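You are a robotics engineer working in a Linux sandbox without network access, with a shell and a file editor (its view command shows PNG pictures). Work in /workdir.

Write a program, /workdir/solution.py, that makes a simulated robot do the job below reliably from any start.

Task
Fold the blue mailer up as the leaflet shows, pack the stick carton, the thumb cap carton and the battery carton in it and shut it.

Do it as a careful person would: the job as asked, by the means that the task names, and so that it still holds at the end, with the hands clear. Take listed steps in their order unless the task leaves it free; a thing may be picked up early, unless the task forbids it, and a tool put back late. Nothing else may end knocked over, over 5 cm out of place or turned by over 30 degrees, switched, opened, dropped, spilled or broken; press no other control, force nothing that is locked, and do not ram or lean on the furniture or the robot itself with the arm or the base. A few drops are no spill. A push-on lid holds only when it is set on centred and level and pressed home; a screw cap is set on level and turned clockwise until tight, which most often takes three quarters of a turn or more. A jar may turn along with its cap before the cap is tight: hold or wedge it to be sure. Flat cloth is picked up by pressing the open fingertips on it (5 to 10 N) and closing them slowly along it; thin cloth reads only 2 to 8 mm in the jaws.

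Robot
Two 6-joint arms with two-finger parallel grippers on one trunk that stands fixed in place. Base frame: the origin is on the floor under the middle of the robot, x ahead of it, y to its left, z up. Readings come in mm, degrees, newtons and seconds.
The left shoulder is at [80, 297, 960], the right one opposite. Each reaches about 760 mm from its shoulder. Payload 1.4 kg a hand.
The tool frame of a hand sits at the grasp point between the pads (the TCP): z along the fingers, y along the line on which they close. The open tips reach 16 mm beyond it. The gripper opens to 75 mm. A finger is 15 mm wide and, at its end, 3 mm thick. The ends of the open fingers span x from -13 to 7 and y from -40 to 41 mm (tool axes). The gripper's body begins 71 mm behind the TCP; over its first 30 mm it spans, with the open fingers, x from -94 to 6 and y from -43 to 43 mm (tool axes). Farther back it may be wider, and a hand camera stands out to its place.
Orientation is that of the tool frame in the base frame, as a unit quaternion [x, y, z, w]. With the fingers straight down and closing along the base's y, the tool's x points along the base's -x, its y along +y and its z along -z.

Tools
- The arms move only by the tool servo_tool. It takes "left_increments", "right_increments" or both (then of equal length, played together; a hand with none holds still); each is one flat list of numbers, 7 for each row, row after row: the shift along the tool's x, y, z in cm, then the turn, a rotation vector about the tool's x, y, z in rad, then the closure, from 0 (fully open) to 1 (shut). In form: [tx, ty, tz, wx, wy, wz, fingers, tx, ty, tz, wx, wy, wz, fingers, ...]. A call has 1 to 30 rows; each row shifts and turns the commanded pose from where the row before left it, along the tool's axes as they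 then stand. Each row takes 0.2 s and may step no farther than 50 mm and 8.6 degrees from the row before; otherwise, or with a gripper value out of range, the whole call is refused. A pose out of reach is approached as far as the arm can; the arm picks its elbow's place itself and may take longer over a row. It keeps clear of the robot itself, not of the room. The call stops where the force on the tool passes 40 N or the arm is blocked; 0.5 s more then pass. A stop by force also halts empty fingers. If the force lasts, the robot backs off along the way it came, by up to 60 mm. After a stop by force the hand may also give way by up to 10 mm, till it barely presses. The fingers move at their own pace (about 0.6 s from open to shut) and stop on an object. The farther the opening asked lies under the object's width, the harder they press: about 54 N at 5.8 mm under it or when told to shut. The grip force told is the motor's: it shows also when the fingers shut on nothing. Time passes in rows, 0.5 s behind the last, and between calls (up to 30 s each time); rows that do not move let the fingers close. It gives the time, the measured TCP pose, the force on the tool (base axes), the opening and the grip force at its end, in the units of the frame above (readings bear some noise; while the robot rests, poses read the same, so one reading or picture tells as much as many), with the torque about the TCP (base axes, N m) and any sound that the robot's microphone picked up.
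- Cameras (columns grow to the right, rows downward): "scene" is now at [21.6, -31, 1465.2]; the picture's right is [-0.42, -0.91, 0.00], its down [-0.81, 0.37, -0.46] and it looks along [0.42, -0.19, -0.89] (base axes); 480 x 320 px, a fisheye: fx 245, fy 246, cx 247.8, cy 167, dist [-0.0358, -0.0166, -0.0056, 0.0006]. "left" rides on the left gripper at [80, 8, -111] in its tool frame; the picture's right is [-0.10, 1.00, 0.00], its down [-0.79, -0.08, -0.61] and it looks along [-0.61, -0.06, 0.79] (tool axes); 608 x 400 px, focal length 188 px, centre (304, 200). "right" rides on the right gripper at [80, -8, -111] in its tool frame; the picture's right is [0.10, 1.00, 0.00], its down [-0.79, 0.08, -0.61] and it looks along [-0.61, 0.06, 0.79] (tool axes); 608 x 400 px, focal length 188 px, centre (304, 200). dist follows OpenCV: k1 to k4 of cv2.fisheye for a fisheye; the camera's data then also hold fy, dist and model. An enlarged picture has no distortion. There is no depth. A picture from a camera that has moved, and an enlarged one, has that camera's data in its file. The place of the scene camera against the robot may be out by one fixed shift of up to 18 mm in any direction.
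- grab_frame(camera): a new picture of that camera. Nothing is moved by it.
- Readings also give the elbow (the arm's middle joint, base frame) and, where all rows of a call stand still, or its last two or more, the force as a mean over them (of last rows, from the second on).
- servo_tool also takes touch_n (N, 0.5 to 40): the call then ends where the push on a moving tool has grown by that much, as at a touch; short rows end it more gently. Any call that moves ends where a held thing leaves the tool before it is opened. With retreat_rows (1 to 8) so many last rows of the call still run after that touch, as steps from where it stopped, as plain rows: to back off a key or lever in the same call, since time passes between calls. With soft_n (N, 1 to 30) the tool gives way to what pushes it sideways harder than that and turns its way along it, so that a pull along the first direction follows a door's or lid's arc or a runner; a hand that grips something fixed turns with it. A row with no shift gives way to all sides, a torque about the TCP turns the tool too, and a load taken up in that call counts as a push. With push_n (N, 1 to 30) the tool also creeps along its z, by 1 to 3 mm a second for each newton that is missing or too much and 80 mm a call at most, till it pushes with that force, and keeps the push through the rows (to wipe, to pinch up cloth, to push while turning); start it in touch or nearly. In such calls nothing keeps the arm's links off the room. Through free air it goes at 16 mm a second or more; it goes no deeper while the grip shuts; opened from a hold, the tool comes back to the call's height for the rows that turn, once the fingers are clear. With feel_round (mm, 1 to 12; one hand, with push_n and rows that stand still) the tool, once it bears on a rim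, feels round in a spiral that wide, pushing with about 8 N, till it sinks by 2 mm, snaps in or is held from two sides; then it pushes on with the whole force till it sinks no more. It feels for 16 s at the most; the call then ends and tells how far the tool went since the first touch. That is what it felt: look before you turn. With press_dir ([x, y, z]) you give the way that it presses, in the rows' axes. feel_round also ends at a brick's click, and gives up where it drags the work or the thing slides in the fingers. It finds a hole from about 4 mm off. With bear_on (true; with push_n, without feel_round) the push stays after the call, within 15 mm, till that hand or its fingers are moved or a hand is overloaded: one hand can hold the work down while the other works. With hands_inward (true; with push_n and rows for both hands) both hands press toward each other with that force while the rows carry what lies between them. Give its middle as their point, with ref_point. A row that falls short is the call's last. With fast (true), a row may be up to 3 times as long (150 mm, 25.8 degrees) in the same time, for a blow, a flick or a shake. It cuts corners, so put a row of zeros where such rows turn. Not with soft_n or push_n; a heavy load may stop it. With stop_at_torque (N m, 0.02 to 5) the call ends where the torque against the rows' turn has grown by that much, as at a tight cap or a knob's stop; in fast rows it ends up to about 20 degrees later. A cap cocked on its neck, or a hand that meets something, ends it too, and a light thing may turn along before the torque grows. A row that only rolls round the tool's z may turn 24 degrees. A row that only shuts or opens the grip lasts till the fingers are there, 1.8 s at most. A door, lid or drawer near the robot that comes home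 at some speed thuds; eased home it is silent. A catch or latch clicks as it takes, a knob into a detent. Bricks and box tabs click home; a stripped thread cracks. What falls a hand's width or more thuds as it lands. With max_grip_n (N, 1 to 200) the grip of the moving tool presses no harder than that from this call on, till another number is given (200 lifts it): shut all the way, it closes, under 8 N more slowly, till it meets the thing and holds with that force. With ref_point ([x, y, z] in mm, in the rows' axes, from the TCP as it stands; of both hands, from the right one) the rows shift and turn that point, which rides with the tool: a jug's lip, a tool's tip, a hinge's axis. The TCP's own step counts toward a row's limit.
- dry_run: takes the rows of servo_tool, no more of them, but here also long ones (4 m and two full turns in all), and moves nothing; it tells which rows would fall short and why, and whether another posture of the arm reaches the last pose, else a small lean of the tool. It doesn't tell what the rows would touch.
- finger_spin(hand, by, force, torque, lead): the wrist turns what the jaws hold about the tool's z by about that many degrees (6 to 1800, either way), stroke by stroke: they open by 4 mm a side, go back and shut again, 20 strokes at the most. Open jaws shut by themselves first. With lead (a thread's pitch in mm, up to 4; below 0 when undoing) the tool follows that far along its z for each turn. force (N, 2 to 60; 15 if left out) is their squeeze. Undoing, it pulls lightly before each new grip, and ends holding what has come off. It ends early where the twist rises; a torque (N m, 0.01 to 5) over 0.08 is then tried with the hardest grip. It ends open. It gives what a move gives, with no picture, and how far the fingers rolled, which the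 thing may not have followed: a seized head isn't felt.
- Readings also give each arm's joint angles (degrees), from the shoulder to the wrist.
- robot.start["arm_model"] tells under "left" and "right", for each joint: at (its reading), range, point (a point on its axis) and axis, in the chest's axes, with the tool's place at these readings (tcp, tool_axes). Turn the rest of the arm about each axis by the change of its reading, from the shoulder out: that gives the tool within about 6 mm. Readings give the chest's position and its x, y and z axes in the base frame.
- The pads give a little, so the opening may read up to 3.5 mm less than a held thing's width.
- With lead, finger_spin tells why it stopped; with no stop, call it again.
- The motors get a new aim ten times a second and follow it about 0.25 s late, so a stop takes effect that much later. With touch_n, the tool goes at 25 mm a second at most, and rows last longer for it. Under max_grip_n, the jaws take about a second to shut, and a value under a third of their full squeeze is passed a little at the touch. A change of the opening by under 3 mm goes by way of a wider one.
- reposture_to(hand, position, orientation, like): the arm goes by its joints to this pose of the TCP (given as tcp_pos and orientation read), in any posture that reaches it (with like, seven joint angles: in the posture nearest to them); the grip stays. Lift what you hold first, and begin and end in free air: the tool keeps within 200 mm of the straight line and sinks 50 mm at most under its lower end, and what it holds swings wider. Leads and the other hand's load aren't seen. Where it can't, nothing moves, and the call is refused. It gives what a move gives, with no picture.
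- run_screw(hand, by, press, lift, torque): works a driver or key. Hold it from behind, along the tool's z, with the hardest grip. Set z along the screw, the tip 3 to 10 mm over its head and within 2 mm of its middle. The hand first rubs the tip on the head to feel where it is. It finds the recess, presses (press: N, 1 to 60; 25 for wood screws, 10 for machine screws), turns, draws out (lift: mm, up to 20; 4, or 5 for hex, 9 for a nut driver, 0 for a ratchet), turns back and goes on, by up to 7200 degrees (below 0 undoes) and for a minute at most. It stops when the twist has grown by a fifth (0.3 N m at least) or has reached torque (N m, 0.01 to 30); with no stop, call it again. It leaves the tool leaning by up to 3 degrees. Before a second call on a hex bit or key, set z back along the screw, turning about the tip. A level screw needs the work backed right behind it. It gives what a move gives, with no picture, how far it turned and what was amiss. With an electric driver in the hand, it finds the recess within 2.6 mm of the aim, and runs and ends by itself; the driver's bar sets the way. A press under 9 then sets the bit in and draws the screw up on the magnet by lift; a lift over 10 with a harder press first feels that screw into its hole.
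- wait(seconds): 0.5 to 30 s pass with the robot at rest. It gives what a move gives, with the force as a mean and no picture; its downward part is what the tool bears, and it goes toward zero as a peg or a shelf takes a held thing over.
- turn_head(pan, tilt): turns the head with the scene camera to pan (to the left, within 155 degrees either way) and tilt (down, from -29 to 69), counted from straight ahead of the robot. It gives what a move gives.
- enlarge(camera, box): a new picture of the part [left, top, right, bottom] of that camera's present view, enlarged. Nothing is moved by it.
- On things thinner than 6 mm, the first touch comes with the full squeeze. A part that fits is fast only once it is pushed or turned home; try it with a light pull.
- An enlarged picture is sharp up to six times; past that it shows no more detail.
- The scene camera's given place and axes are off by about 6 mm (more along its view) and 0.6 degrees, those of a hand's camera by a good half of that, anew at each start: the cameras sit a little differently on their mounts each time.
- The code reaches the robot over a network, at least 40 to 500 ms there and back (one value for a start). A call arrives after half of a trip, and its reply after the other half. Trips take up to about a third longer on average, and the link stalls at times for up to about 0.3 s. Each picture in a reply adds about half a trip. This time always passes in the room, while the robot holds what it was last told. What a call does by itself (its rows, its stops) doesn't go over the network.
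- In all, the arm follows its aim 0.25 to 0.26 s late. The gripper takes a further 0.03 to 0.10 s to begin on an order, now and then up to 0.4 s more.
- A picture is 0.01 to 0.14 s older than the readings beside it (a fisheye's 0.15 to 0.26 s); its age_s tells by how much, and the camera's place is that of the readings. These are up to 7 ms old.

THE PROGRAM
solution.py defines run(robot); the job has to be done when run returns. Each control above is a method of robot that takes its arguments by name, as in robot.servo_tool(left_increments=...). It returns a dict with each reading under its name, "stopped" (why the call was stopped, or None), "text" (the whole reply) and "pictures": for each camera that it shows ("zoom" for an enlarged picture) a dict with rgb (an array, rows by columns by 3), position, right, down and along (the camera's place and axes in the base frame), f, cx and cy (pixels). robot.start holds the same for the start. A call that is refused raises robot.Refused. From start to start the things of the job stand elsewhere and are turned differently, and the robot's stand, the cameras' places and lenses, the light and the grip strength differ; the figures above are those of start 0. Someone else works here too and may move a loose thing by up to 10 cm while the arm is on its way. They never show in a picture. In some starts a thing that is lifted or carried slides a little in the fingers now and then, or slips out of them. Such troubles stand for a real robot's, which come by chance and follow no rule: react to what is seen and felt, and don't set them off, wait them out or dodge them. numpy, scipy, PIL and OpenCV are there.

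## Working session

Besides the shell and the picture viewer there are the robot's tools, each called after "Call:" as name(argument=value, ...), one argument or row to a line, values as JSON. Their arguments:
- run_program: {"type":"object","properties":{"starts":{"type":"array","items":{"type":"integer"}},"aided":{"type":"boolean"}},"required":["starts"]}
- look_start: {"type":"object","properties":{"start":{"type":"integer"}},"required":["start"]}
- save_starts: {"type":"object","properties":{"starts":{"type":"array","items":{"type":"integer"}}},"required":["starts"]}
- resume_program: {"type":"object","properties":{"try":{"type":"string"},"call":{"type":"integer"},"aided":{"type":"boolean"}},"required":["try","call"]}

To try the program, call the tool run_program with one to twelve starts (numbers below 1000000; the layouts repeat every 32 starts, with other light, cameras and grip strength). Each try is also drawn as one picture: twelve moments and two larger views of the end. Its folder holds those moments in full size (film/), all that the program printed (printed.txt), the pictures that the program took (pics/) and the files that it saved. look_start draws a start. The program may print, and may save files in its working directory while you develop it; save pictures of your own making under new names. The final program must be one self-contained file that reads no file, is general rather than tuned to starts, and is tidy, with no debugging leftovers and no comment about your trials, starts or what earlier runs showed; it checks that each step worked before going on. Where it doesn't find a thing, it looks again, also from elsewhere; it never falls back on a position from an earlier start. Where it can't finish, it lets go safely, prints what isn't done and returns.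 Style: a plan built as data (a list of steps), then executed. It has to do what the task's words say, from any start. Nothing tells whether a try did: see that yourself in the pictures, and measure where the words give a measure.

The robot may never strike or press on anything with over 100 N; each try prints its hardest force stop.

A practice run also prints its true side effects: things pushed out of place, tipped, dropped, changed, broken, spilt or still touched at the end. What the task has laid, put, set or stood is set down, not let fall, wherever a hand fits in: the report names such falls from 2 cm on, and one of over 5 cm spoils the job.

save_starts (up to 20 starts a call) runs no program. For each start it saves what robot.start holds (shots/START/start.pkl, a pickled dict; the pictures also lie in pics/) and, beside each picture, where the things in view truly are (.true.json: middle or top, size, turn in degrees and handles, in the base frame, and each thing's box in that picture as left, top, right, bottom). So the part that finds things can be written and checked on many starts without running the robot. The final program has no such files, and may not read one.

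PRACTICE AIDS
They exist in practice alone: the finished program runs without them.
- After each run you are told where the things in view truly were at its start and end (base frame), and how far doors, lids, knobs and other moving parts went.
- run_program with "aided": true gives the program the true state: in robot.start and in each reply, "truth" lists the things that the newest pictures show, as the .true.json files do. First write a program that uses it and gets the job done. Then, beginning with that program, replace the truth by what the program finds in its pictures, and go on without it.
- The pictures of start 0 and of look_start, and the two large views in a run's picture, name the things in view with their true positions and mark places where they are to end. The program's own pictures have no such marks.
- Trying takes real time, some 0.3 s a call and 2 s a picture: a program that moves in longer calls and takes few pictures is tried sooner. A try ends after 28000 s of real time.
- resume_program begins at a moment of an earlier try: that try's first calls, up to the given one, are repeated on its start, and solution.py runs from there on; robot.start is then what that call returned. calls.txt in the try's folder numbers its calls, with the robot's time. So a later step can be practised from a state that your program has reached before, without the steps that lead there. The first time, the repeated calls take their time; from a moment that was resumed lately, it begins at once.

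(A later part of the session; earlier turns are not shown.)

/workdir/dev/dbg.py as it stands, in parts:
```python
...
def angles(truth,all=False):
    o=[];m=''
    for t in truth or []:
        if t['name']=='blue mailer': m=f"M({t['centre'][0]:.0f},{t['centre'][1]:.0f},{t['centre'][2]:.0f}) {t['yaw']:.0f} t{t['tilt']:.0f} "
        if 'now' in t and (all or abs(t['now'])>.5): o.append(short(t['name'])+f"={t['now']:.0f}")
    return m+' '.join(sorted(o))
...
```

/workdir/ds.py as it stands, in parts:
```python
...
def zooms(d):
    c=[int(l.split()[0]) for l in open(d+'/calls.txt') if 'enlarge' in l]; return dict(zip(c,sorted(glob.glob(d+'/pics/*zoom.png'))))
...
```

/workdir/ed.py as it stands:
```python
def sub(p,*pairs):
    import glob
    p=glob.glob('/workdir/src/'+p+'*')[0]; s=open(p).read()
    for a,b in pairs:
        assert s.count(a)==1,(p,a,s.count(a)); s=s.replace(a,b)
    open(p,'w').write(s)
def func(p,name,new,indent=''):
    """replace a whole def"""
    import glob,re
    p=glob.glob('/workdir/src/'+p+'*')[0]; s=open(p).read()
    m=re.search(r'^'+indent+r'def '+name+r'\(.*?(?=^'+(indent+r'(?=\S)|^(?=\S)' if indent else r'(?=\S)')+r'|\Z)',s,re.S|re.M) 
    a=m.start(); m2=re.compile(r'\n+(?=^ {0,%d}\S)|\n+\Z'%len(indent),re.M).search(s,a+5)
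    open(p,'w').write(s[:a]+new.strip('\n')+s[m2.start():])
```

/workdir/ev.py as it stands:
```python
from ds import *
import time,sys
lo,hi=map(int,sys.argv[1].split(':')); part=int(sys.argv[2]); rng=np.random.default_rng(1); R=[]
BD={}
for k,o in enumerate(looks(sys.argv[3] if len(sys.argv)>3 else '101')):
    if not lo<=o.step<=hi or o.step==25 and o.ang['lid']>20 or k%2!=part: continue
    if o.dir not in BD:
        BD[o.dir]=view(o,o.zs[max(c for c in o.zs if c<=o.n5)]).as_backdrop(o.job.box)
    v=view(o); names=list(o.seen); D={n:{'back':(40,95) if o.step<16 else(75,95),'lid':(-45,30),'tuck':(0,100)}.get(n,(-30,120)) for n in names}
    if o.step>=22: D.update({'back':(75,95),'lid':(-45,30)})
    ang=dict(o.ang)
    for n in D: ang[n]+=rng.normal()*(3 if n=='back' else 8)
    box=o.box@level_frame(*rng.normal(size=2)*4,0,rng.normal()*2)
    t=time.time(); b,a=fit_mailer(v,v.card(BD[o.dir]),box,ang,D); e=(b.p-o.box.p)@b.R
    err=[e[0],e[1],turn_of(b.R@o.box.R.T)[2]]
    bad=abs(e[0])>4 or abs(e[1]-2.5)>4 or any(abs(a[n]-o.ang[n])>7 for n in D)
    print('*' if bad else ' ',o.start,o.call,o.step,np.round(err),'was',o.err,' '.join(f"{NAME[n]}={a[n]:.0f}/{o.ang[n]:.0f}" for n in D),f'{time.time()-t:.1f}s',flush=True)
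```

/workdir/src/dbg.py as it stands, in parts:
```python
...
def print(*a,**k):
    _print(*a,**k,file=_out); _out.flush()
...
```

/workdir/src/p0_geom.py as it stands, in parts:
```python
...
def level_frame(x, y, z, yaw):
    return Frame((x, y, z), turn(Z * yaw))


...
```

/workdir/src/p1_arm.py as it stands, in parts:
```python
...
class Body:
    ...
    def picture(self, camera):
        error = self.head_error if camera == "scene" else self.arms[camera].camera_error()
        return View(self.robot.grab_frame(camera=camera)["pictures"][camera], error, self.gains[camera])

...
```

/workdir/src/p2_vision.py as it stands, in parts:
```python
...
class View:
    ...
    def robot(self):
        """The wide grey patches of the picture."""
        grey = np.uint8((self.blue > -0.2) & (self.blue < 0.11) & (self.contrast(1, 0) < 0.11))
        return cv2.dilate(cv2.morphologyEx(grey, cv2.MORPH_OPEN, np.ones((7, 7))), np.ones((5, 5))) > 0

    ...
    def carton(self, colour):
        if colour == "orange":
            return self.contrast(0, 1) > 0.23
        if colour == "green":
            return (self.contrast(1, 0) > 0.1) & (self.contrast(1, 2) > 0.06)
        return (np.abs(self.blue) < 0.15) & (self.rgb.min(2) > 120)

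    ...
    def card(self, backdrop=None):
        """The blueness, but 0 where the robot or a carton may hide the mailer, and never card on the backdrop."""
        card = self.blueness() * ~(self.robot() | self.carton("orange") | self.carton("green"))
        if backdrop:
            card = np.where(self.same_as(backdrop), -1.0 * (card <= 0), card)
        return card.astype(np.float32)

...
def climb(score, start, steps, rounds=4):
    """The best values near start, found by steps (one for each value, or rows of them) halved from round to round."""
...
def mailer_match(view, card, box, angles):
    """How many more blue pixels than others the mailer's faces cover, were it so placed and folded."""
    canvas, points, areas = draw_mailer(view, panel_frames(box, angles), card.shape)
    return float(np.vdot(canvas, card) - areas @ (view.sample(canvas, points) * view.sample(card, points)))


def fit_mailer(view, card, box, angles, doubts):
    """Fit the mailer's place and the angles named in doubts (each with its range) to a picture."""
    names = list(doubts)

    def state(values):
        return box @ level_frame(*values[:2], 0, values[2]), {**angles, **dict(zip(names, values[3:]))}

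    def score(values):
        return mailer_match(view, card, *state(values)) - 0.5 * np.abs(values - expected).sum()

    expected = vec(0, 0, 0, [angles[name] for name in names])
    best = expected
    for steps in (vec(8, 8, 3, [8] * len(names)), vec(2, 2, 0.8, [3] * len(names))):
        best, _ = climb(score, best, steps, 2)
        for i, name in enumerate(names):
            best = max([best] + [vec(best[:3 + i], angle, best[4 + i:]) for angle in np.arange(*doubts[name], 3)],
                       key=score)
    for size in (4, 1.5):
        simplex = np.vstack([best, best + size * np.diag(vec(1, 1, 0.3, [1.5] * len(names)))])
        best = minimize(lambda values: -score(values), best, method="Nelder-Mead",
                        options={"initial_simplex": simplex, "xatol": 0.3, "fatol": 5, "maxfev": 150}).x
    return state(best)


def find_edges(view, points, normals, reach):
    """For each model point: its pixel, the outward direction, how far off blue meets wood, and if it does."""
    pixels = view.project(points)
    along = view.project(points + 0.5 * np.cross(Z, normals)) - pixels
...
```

View /workdir/m.png

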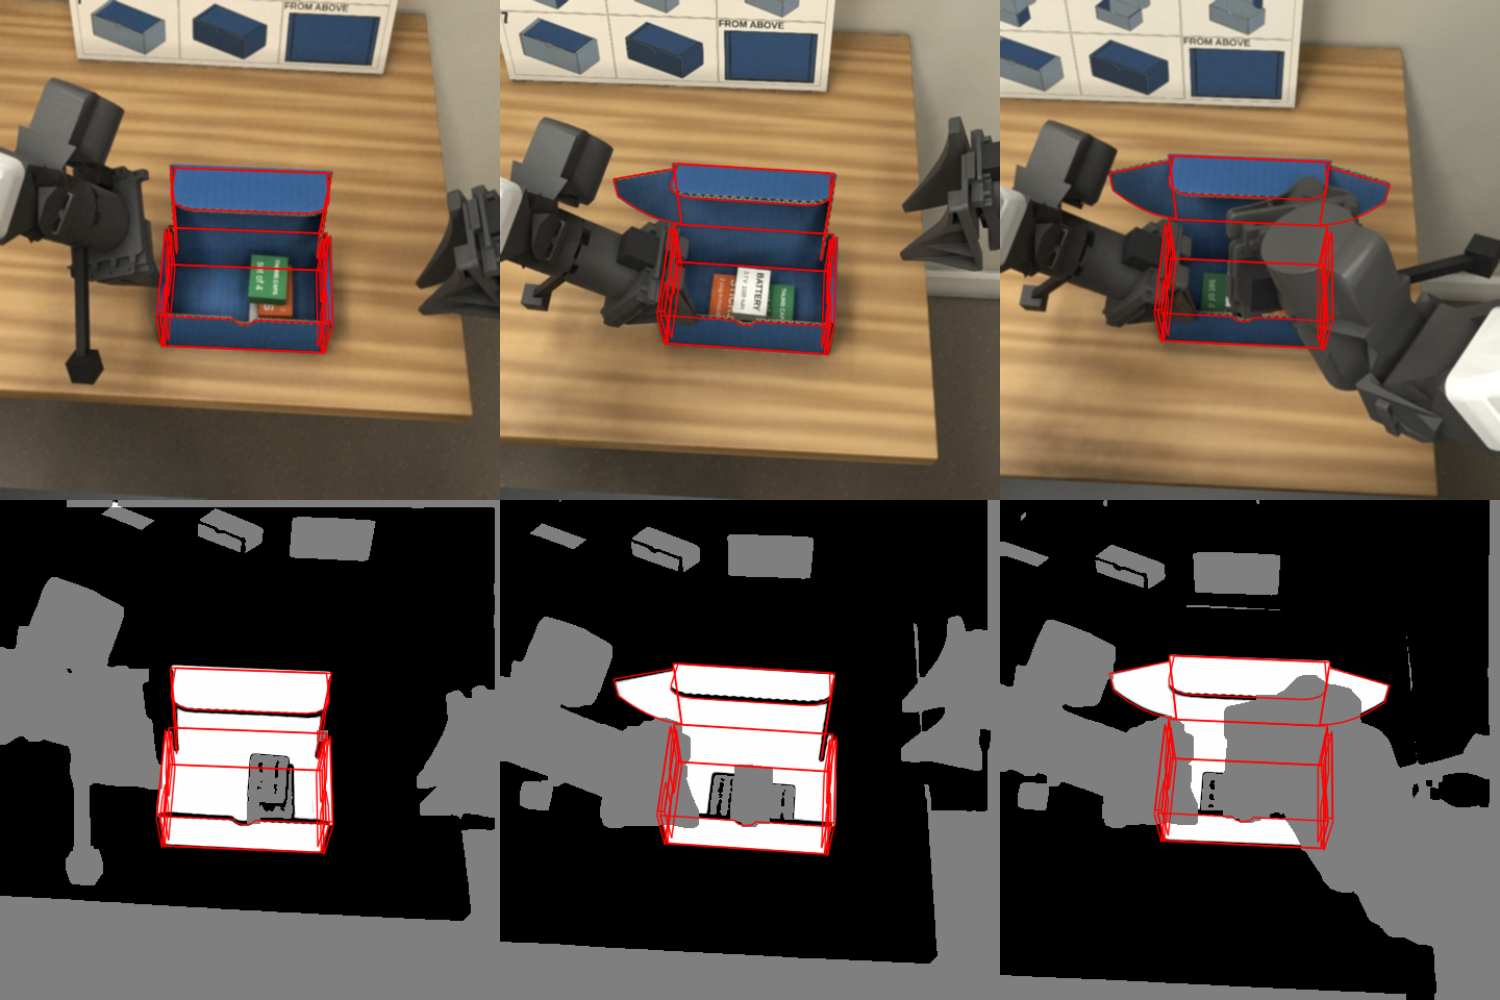

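```bash
cd /workdir; cat > e1.py <<'E'
from ed import *
sub('p2',('''        card = self.blueness() * ~(self.robot() | self.carton("orange") | self.carton("green"))
''','''        cartons = cv2.morphologyEx(np.uint8(self.carton("orange") | self.carton("green")), cv2.MORPH_OPEN, np.ones((3, 3)))
        blueness = self.blueness()
        card = blueness * ~(self.robot() | (cv2.dilate(cartons, np.ones((9, 9))) > 0) & (blueness < 0))
'''))
func('p2','fit_mailer','''
def fit_mailer(view, card, box, angles, doubts):
    """Fit the mailer's place and the angles named in doubts (each with its range) to a picture."""
    names = list(doubts)
    expected = vec(0, 0, 0, [angles[name] for name in names])

    def state(values):
        return box @ level_frame(*values[:2], 0, values[2]), {**angles, **dict(zip(names, values[3:]))}

    def score(values):
        return mailer_match(view, card, *state(values)) - 0.5 * np.abs(values - expected).sum()

    def scan(best):
        for i, name in enumerate(names):
            best = max([best] + [vec(best[:3 + i], angle, best[4 + i:]) for angle in np.arange(*doubts[name], 3)],
                       key=score)
        return best

    def refine(best, size):
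        simplex = np.vstack([best, best + size * np.diag(vec(1, 1, 0.3, [1.5] * len(names)))])
        return minimize(lambda values: -score(values), best, method="Nelder-Mead",
                        options={"initial_simplex": simplex, "xatol": 0.3, "fatol": 5, "maxfev": 130}).x

    moved = scan(climb(score, expected, vec(8, 8, 3, [8] * len(names)), 2)[0])
    best = max(refine(moved, 4), refine(scan(expected), 4), key=score)
    return state(refine(scan(best), 1.5))
''')
E
python3 e1.py
sed -i "s/if o.step>=22: D.update({'back':(75,95),'lid':(-45,30)})/if o.step>=18: D.update({'lid':(-45,30)}); D.pop('back',0)/; s/    for n in D: ang/    if o.step>=18: ang['back']=84\n    for n in D: ang/" ev.py
(python3 ev.py 5:25 0 > /tmp/a0.txt & python3 ev.py 5:25 1 > /tmp/a1.txt; wait); cat /tmp/a0.txt /tmp/a1.txt | wc -l; cat /tmp/a0.txt /tmp/a1.txt | grep '^\*' | sort -k4,4n -k2,2n;  head -3 /tmp/a0.txt
```

```text
431
* 0 143 5 [-1. -1. -0.] was (-1, -1, 0) FW=-8/0 0.9s
* 9 158 5 [ 1. -2.  0.] was (1, -1, 0) FW=13/14 1.1s
* 10 158 5 [ 0.  0. -0.] was (1, 0, 0) FW=-8/0 1.0s
* 10 159 5 [ 0. -0. -0.] was (1, 0, 0) FW=-11/0 1.0s
* 10 166 5 [ 1. -2. -0.] was (1, -1, -1) FW=0/11 0.9s
* 10 179 5 [ 1. -0. -1.] was (1, 0, -1) FW=4/13 0.9s
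* 16 136 5 [ 0. -0. -1.] was (-1, -1, -1) FW=6/15 1.3s
* 25 125 6 [ 1. -0. -0.] was (1, 0, 0) FW=12/21 BW=-1/-0 1.4s
* 0 197 9 [-1.  3. -1.] was (-1, 4, -1) RBE=83/82 BW=65/47 1.2s
* 1 188 9 [-0.  1. -0.] was (0, 3, 0) RBE=81/79 BW=62/45 1.2s
* 3 184 9 [-0.  1. -0.] was (0, 3, 0) RBE=87/85 BW=61/47 1.2s
* 9 219 9 [-1.  2.  1.] was (-1, 3, 1) RBE=79/79 BW=66/52 1.2s
* 13 212 9 [-0.  1. -0.] was (0, 3, 0) RBE=81/80 BW=64/47 1.2s
* 16 176 9 [-1.  2. -1.] was (0, 4, -1) RBE=82/81 BW=63/45 1.6s
* 20 176 9 [-0.  2. -1.] was (1, 4, 0) RBE=82/80 BW=62/46 1.5s
* 22 183 9 [0. 1. 1.] was (0, 3, 0) RBE=85/83 BW=61/47 1.6s
* 25 167 9 [ 1.  3. -0.] was (0, 4, -1) RBE=89/86 BW=63/50 1.3s
* 29 202 9 [-1.  4.  1.] was (-1, 5, 1) RBE=86/84 BW=63/47 1.4s
* 31 252 9 [-0.  2.  0.] was (0, 3, 1) RBE=89/87 BW=61/47 1.4s
* 13 215 10 [-1.  1.  0.] was (0, 2, 1) BW=64/47 1.0s
* 13 217 10 [-1. -0.  0.] was (0, 2, 1) BW=65/47 1.1s
* 13 219 10 [ 0. -0.  0.] was (1, 1, 1) BW=66/47 1.0s
* 0 212 11 [-0.  3. -1.] was (0, 3, 0) LBE=90/87 BW=63/50 1.3s
* 1 203 11 [1. 1. 0.] was (2, 3, 0) LBE=81/80 BW=62/45 1.2s
* 3 205 11 [1. 1. 0.] was (1, 2, 0) LBE=82/82 BW=61/46 1.3s
* 9 234 11 [ 1.  2. -1.] was (1, 3, 0) LBE=83/82 BW=66/48 1.3s
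* 13 240 11 [1. 2. 1.] was (1, 3, 1) LBE=85/83 BW=63/47 1.6s
* 16 191 11 [ 0.  3. -0.] was (0, 4, -1) LBE=83/81 BW=62/45 1.7s
* 20 192 11 [1. 1. 0.] was (0, 2, 0) LBE=82/81 BW=61/46 1.5s
* 22 198 11 [ 0.  2. -0.] was (0, 4, 0) LBE=81/80 BW=60/45 1.4s
* 25 182 11 [1. 2. 0.] was (1, 3, 0) LBE=82/81 BW=64/46 1.5s
* 29 223 11 [-0.  4. -0.] was (0, 5, -1) LBE=82/81 BW=63/46 1.3s
* 31 267 11 [-1.  3.  0.] was (0, 4, 0) LBE=83/80 BW=63/46 1.5s
* 0 226 13 [ 1.  1. -0.] was (0, 3, -1) LOW=25/60 1.0s
* 1 217 13 [1. 1. 0.] was (0, 3, 0) LOW=23/58 0.9s
* 3 219 13 [ 1.  1. -0.] was (2, 3, 0) LOW=26/59 1.2s
* 9 248 13 [ 1.  1. -0.] was (1, 3, 0) LOW=25/60 1.1s
* 13 254 13 [1. 1. 1.] was (1, 3, 1) LOW=26/59 1.4s
* 16 205 13 [ 1.  0. -1.] was (1, 3, -1) LOW=25/58 1.4s
* 20 207 13 [1. 2. 0.] was (1, 3, 0) LOW=25/59 1.2s
* 22 212 13 [ 3. 20. -3.] was (4, 22, -3) LOW=-2/0 1.3s
* 22 225 13 [0. 2. 0.] was (1, 3, 1) LOW=23/57 1.4s
* 25 196 13 [1. 1. 0.] was (1, 2, 0) LOW=24/58 1.3s
* 29 237 13 [1. 2. 0.] was (0, 3, 0) LOW=24/59 1.0s
* 31 281 13 [0. 1. 1.] was (0, 3, 0) LOW=25/57 1.3s
* 22 249 15 [-1. -1.  1.] was (-1, 1, 0) LOW=92/90 LWT=64/70 LIW=99/108 2.4s
* 25 217 15 [0. 3. 0.] was (0, 3, 0) LOW=47/47 LWT=53/38 LIW=59/66 2.4s
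* 25 228 15 [-0.  5. -1.] was (0, 0, 1) LOW=44/37 1.2s
* 25 229 15 [-0.  6. -1.] was (1, 0, 1) LOW=45/37 LWT=-3/39 LIW=71/64 2.3s
* 25 240 15 [ 1. -3.  1.] was (0, -4, 2) LOW=6/6 1.2s
* 25 241 15 [ 0. -3.  1.] was (0, -4, 2) LOW=17/6 LWT=41/38 LIW=54/65 2.4s
* 25 252 15 [ 0. -5.  1.] was (1, -12, 5) LOW=7/6 1.3s
* 0 267 16 [ 0.  2. -0.] was (1, 4, 0) ROW=25/60 0.9s
* 1 250 16 [ 0.  4. -0.] was (1, 2, 0) ROW=21/59 1.1s
* 3 255 16 [-0. -0. -0.] was (0, -1, 0) ROW=25/58 1.2s
* 9 284 16 [-1.  3. -0.] was (0, 3, 0) ROW=21/57 1.0s
* 13 287 16 [1. 1. 1.] was (1, 3, 1) ROW=24/58 1.2s
* 16 242 16 [-1.  3. -1.] was (0, 4, 0) ROW=21/57 1.5s
* 20 243 16 [ 0.  3. -0.] was (0, 3, 0) ROW=23/59 1.2s
* 22 272 16 [-0.  2.  0.] was (1, 1, 1) ROW=26/58 1.2s
* 29 289 16 [-0.  2. -0.] was (-1, 1, -1) ROW=25/59 1.0s
* 31 317 16 [0. 1. 1.] was (0, 3, 0) ROW=24/59 1.3s
* 3 267 17 [ 0. -1.  0.] was (1, 0, 0) ROW=52/90 RWT=58/50 RIW=19/32 2.0s
* 3 272 17 [ 1. -1.  0.] was (1, 0, 0) ROW=53/90 RWT=47/50 RIW=31/32 2.2s
* 3 277 17 [0. 0. 0.] was (1, 0, 0) ROW=51/90 RWT=52/50 RIW=28/32 2.1s
* 1 329 22 [0. 3. 0.] was (0, 1, 0) L=10/3 TF=63/67 1.1s
* 9 366 22 [ 1.  2. -0.] was (1, -6, -1) L=2/3 TF=42/71 1.3s
* 29 410 22 [0. 2. 0.] was (1, 10, 1) L=1/-31 TF=68/67 1.4s
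* 9 373 23 [-0.  1. -1.] was (-1, 0, -1) L=13/-2 RLW=94/95 1.6s
* 20 350 23 [ 0.  2. -0.] was (1, -2, -1) L=10/3 RLW=93/93 1.7s
* 1 345 24 [-0.  3.  1.] was (-1, 2, 0) L=9/1 LLW=95/94 1.3s
* 9 384 24 [1. 1. 0.] was (0, 8, 0) L=7/-5 1.1s
* 13 382 24 [0. 3. 0.] was (0, 3, 1) L=8/-0 LLW=98/98 1.1s
* 16 348 24 [-0.  2. -2.] was (0, 6, -1) LLW=29/24 L=10/2 1.8s
* 16 351 24 [0. 2. 1.] was (0, 5, 0) L=10/3 1.1s
* 20 363 24 [1. 2. 0.] was (1, -4, 0) L=10/-2 LLW=96/96 1.6s
* 29 433 24 [ 1.  4. -0.] was (1, -3, 0) L=8/-3 LLW=99/98 1.2s
* 31 427 24 [0. 3. 0.] was (-2, 4, 0) L=7/-2 LLW=100/99 1.6s
* 1 349 25 [0. 3. 1.] was (0, 2, 0) L=10/2 TF=57/67 1.1s
* 13 386 25 [0. 3. 0.] was (1, 2, 0) L=8/1 TF=68/69 1.5s
* 16 380 25 [-2.  3. -1.] was (-4, 33, 21) L=15/2 TF=70/75 1.5s
* 20 367 25 [0. 3. 0.] was (1, -3, 0) L=12/2 TF=59/64 1.9s
* 29 437 25 [-0.  3. -0.] was (0, -3, 0) L=7/-1 TF=57/67 1.3s
* 0 143 5 [-1. -1. -0.] was (-1, -1, 0) FW=-8/0 0.9s
  0 150 5 [-1. -0. -0.] was (-1, 0, 0) FW=5/11 0.9s
  0 157 5 [-1. -0. -1.] was (-1, -1, -1) FW=9/16 0.9s
```

```bash
cd /workdir; grep -v resync runs/101_start29/log.txt | awk '/^17 /,/^18 /' | cut -c1-150; grep -v resync runs/101_start13/log.txt | awk '/^17 /,/^18 /' | cut -c1-150;  grep -v resync runs/101_start13/log.txt | awk '/^24 /,/^25 /' | cut -c1-150; grep -h "lift_front" runs/101_start{0,10,16}/log.txt | cut -c1-100 | head -24
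```

```text
17 roll the right wall over c300 1808s  M(393,27,-2) 
      301 l bear_down  [ 2. -0. -3.] F [ 4. -1. 12.] w8.6 M(394,27,-2) 
      302 r open_wide  [ -2. -24. -17.] F [ 1. -8.  3.] w0.0 M(401,25,3) BW=83 L=-15
      304 r open_wide  [ 1. -0. -1.] F [ 1.  2. -0.] w0.0 M(401,25,2) L=-4
      305 r park  [-0. -1. -0.] F [-1. -0. -2.] w0.0 M(400,25,2) 
      306 l carry_mailer  [ 0. -3. -1.] F [ 2. -3.  7.] w8.6 M(398,104,22) 
    look 307 e(2,4,0) BW=91/83 L=-20/-4 mis1411
      308 l bear_down  [ 2. -3. -2.] F [ 3. -0. 17.] w8.6 M(398,104,22) 
      309 l release  [-2.  1.  3.] F [-2.  1. -0.] w31.7 M(398,104,22) 
      310 l park  [-1. -1. -1.] F [-1. -1. -1.] w0.0 M(398,104,22) 
    look 311 e(2,2,0) BW=90/83 L=-16/-3 mis1341
18 open the box wide c311 1867s  M(398,104,22) 
17 roll the right wall over c298 1971s  M(387,6,4) 
      299 l bear_down  [ 3. -1. -2.] F [ 0.  3. 10.] w8.6 M(387,6,4) 
      300 r open_wide  [-1. -6. -1.] F [ 1. -5.  3.] w0.0 M(389,7,6) L=-38
      302 r open_wide  [ 2. -1.  1.] F [-2.  4. -0.] w0.0 M(389,7,6) BW=83 L=-19
      303 r park  [ 1. -1.  2.] F [-1. -1. -3.] w0.0 M(389,7,6) 
      304 l carry_mailer  [ 1. -3. -0.] F [-0. -2.  7.] w8.6 M(391,95,22) 
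    look 305 e(2,3,0) BW=84/83 L=-20/-19 mis59
      306 l bear_down  [ 2. -4. -2.] F [ 2. -1. 15.] w8.6 M(391,95,22) 
      307 l release  [-2.  2.  4.] F [-3.  1. -0.] w31.7 M(391,95,22) 
      308 l park  [-0. -2.  1.] F [-1. -2. -1.] w0.0 M(391,95,22) 
    look 309 e(1,3,0) BW=84/83 L=-18/-19 mis68
18 open the box wide c309 2036s  M(391,95,22) 
24 fold the left wing c382 2617s  M(395,22,0) 
      383 l take  [ 8. -5. -3.] F [ 2. -2.  5.] w0.0 M(396,22,0) 
      384 l bear_down  [10. -6. -6.] F [ 1. -2. 21.] w0.0 M(396,22,0) 
      385 r release  [ 2. -1. -0.] F [-2. -2. -1.] w25.6 M(396,22,0) BW=87
    look 386 e(1,2,-0) L=10/1 TF=70/69 mis3900
      387 r shut_lid  [1. 3. 0.] F [-1.  4. -0.] w60.8 M(398,23,1) L=7 TF=76
      389 r shut_lid  [ 0. -5. -2.] F [-0. -1.  4.] w39.2 M(396,22,0) L=62 RLW=89 RWT=95 TF=115
      390 r shut_lid  [ 8.  5. -7.] F [ 2.  0. 15.] w74.9 M(396,22,0) L=92 TF=88
      392 r shut_lid  [ 5.  2. -0.] F [ 0. -0. -1.] w74.9 M(396,22,0) BW=91 L=88 TF=91
      393 l release  [-0. -3.  3.] F [-2. -2. -2.] w0.0 M(396,22,0) 
    look 395 e(1,5,0) L=103/88 TF=77/91 mis0
25 shut the lid c395 2758s  M(396,22,0) 
      139 l lift_front  [-0. -8. -2.] F [-1. -2. 22.] w74.9 M(367,50,-4) 
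      140 l lift_front  [-0. -3. -3.] F [-0. -3. 17.] w61.9 M(365,49,-4) 
      141 l lift_front  [-3.  0. -3.] F [-1.  2.  1.] w74.9 M(366,49,-4) 
      146 l lift_front  [-1. -7. -2.] F [ 0. -3. 23.] w74.9 M(366,49,-4) 
      147 l lift_front  [-1. -0.  0.] F [-0. -3. 18.] w63.7 M(365,49,-4) FW=39
      148 l lift_front  [-3. -1. -3.] F [-1.  2. -1.] w74.9 M(365,49,-4) FW=11
      153 l lift_front  [-2. -5. -2.] F [ 1. -2. 22.] w74.9 M(365,49,-4) t3 FW=8
      154 l lift_front  [-1.  1. -1.] F [-1. -4. 19.] w65.8 M(364,49,-4) FW=45
      155 l lift_front  [-4. -2. -3.] F [-2.  3. -1.] w74.9 M(364,49,-4) FW=16
      154 l lift_front  [ 1. -7. -2.] F [ 1. -2. 22.] w74.8 M(372,81,3) 
      155 l lift_front  [ 2. -1. -3.] F [ 1. -2. 15.] w61.8 M(371,81,3) 
      156 l lift_front  [ 0. -0.  0.] F [-2.  4. -1.] w74.7 M(371,81,3) 
      161 l lift_front  [ 3. -6. -2.] F [-1. -2. 21.] w74.8 M(371,81,3) 
      162 l lift_front  [ 3.  0. -0.] F [-1. -2. 16.] w63.1 M(371,81,3) FW=38
      163 l lift_front  [0. 0. 1.] F [-2.  3. -1.] w74.7 M(371,81,3) FW=11
      168 l lift_front  [ 2. -6. -2.] F [-1. -1. 19.] w74.8 M(370,81,3) t7 FW=7
      169 l lift_front  [3. 1. 0.] F [ 0. -2. 16.] w63.4 M(370,81,3) FW=39
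      170 l lift_front  [ 0. -1.  1.] F [-3.  3. -0.] w74.5 M(371,81,3) FW=13
      175 l lift_front  [ 3. -6. -2.] F [-1. -2. 19.] w74.8 M(370,81,3) t8 FW=8
      176 l lift_front  [ 4.  1. -0.] F [-1. -4. 15.] w63.4 M(370,81,3) FW=39
      177 l lift_front  [0. 1. 2.] F [-2.  3. -0.] w75.0 M(370,81,3) FW=13
      125 l lift_front  [ 4. -2. -1.] F [-0. -2. 19.] w74.2 M(400,51,5) 
      126 l lift_front  [ 4.  3. -2.] F [ 1. -4. 17.] w60.5 M(399,51,5) 
      127 l lift_front  [ 2.  1. -1.] F [-3.  3. -0.] w75.0 M(399,51,5) 
```

```bash
cd /workdir; for s in 0 1 9 13 16 20 22 29 31; do echo "== $s"; grep -v resync runs/101_start$s/log.txt | awk '/^24 /,/^25 /' | grep -E " l (take|bear|rel)" | cut -c1-100 | head -5; done; ls runs/101_start13/pics | tail -5; python3 - <<'E'
from ds import *
Z_=zooms('runs/101_start13'); a=cv2.imread(Z_[386]); b=cv2.imread(zooms('runs/101_start1')[349]); print(a.shape)
h=a.shape[0]; cv2.imwrite('m.png',np.hstack([cv2.resize(i[h//4:3*h//4,:h//2+50],(750,700),interpolation=cv2.INTER_CUBIC) for i in (a,b)]))
E
```

```text
== 0
      431 l take  [ 4. -3. -2.] F [ 2. -4.  9.] w0.0 M(403,14,0) LBE=90
      432 l bear_down  [ 6. -5. -5.] F [ 2. -3. 23.] w0.0 M(403,14,0) 
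      441 l release  [ 3. -3. -4.] F [-0. -1. -2.] w0.0 M(403,13,0) 
== 1
      346 l take  [ 5. -4. -2.] F [ 2. -1.  6.] w0.0 M(404,20,-2) 
      347 l bear_down  [ 7. -4. -4.] F [ 3. -2. 24.] w0.0 M(404,20,-2) 
      356 l release  [ 3. -2. -4.] F [-1. -0. -2.] w0.0 M(372,24,-10) 
== 9
      391 l take  [ 2. -2. -2.] F [ 2. -0.  8.] w0.0 M(398,11,0) 
      392 l bear_down  [ 4. -5. -6.] F [ 2. -2. 23.] w0.0 M(398,11,0) 
      401 l release  [-2. -1. -2.] F [-1. -1. -2.] w0.0 M(402,10,2) 
      405 l take  [ 4. -3. -3.] F [ 2. -1.  8.] w0.0 M(402,10,2) 
      406 l bear_down  [ 5. -7. -8.] F [ 3. -2. 24.] w0.0 M(402,10,2) 
== 13
      383 l take  [ 8. -5. -3.] F [ 2. -2.  5.] w0.0 M(396,22,0) 
      384 l bear_down  [10. -6. -6.] F [ 1. -2. 21.] w0.0 M(396,22,0) 
      393 l release  [-0. -3.  3.] F [-2. -2. -2.] w0.0 M(396,22,0) 
== 16
      359 l take  [ 13. -12. -18.] F [ 0.  0. -0.] w0.0 M(395,19,0) 
      360 l bear_down  [ 45. -49. -57.] F [ 0. -0.  0.] w0.0 M(395,19,0) 
      361 l release  [0. 2. 2.] F [-1. -1. -1.] w0.0 M(395,19,0) 
      367 l take  [ 4. -4. -2.] F [ 2. -3.  9.] w0.0 M(395,19,0) 
      368 l bear_down  [ 5. -4. -3.] F [ 2. -3. 23.] w0.0 M(395,19,0) 
== 20
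      364 l take  [ 6. -2. -2.] F [ 4. -1. 10.] w0.0 M(400,20,1) 
      365 l bear_down  [ 8. -4. -7.] F [ 4. -3. 25.] w0.0 M(400,20,1) 
      374 l release  [ 1. -1. -7.] F [-1. -1. -2.] w0.0 M(401,19,0) 
== 22
      388 l take  [ 6. -3. -3.] F [ 2. -2.  7.] w0.0 M(402,18,0) 
      389 l bear_down  [ 7. -6. -7.] F [ 2. -1. 22.] w0.0 M(402,18,0) 
      398 l release  [-1. -3. -5.] F [-0. -0. -2.] w0.0 M(404,16,0) 
== 29
      434 l take  [ 6. -1. -1.] F [ 1. -1.  9.] w0.0 M(401,26,1) 
      435 l bear_down  [ 7. -3. -5.] F [ 4. -4. 26.] w0.0 M(401,26,1) 
      444 l release  [-0.  0. -0.] F [-1. -1. -2.] w0.0 M(401,24,0) 
      448 l take  [ 4. -2.  0.] F [ 2. -2. 10.] w0.0 M(401,24,0) 
      449 l bear_down  [ 7. -5. -5.] F [ 4. -5. 26.] w0.0 M(402,24,0) 
== 31
      428 l take  [ 5. -2. -3.] F [ 1. -0.  9.] w0.0 M(398,20,0) 
      429 l bear_down  [ 7. -4. -7.] F [ 3. -3. 24.] w0.0 M(398,20,0) 
      438 l release  [ 1.  1. -1.] F [-1. -0. -1.] w0.0 M(400,19,1) 
428_zoom.png
432_zoom.json
432_zoom.png
442_zoom.json
442_zoom.png
(480, 480, 3)
```

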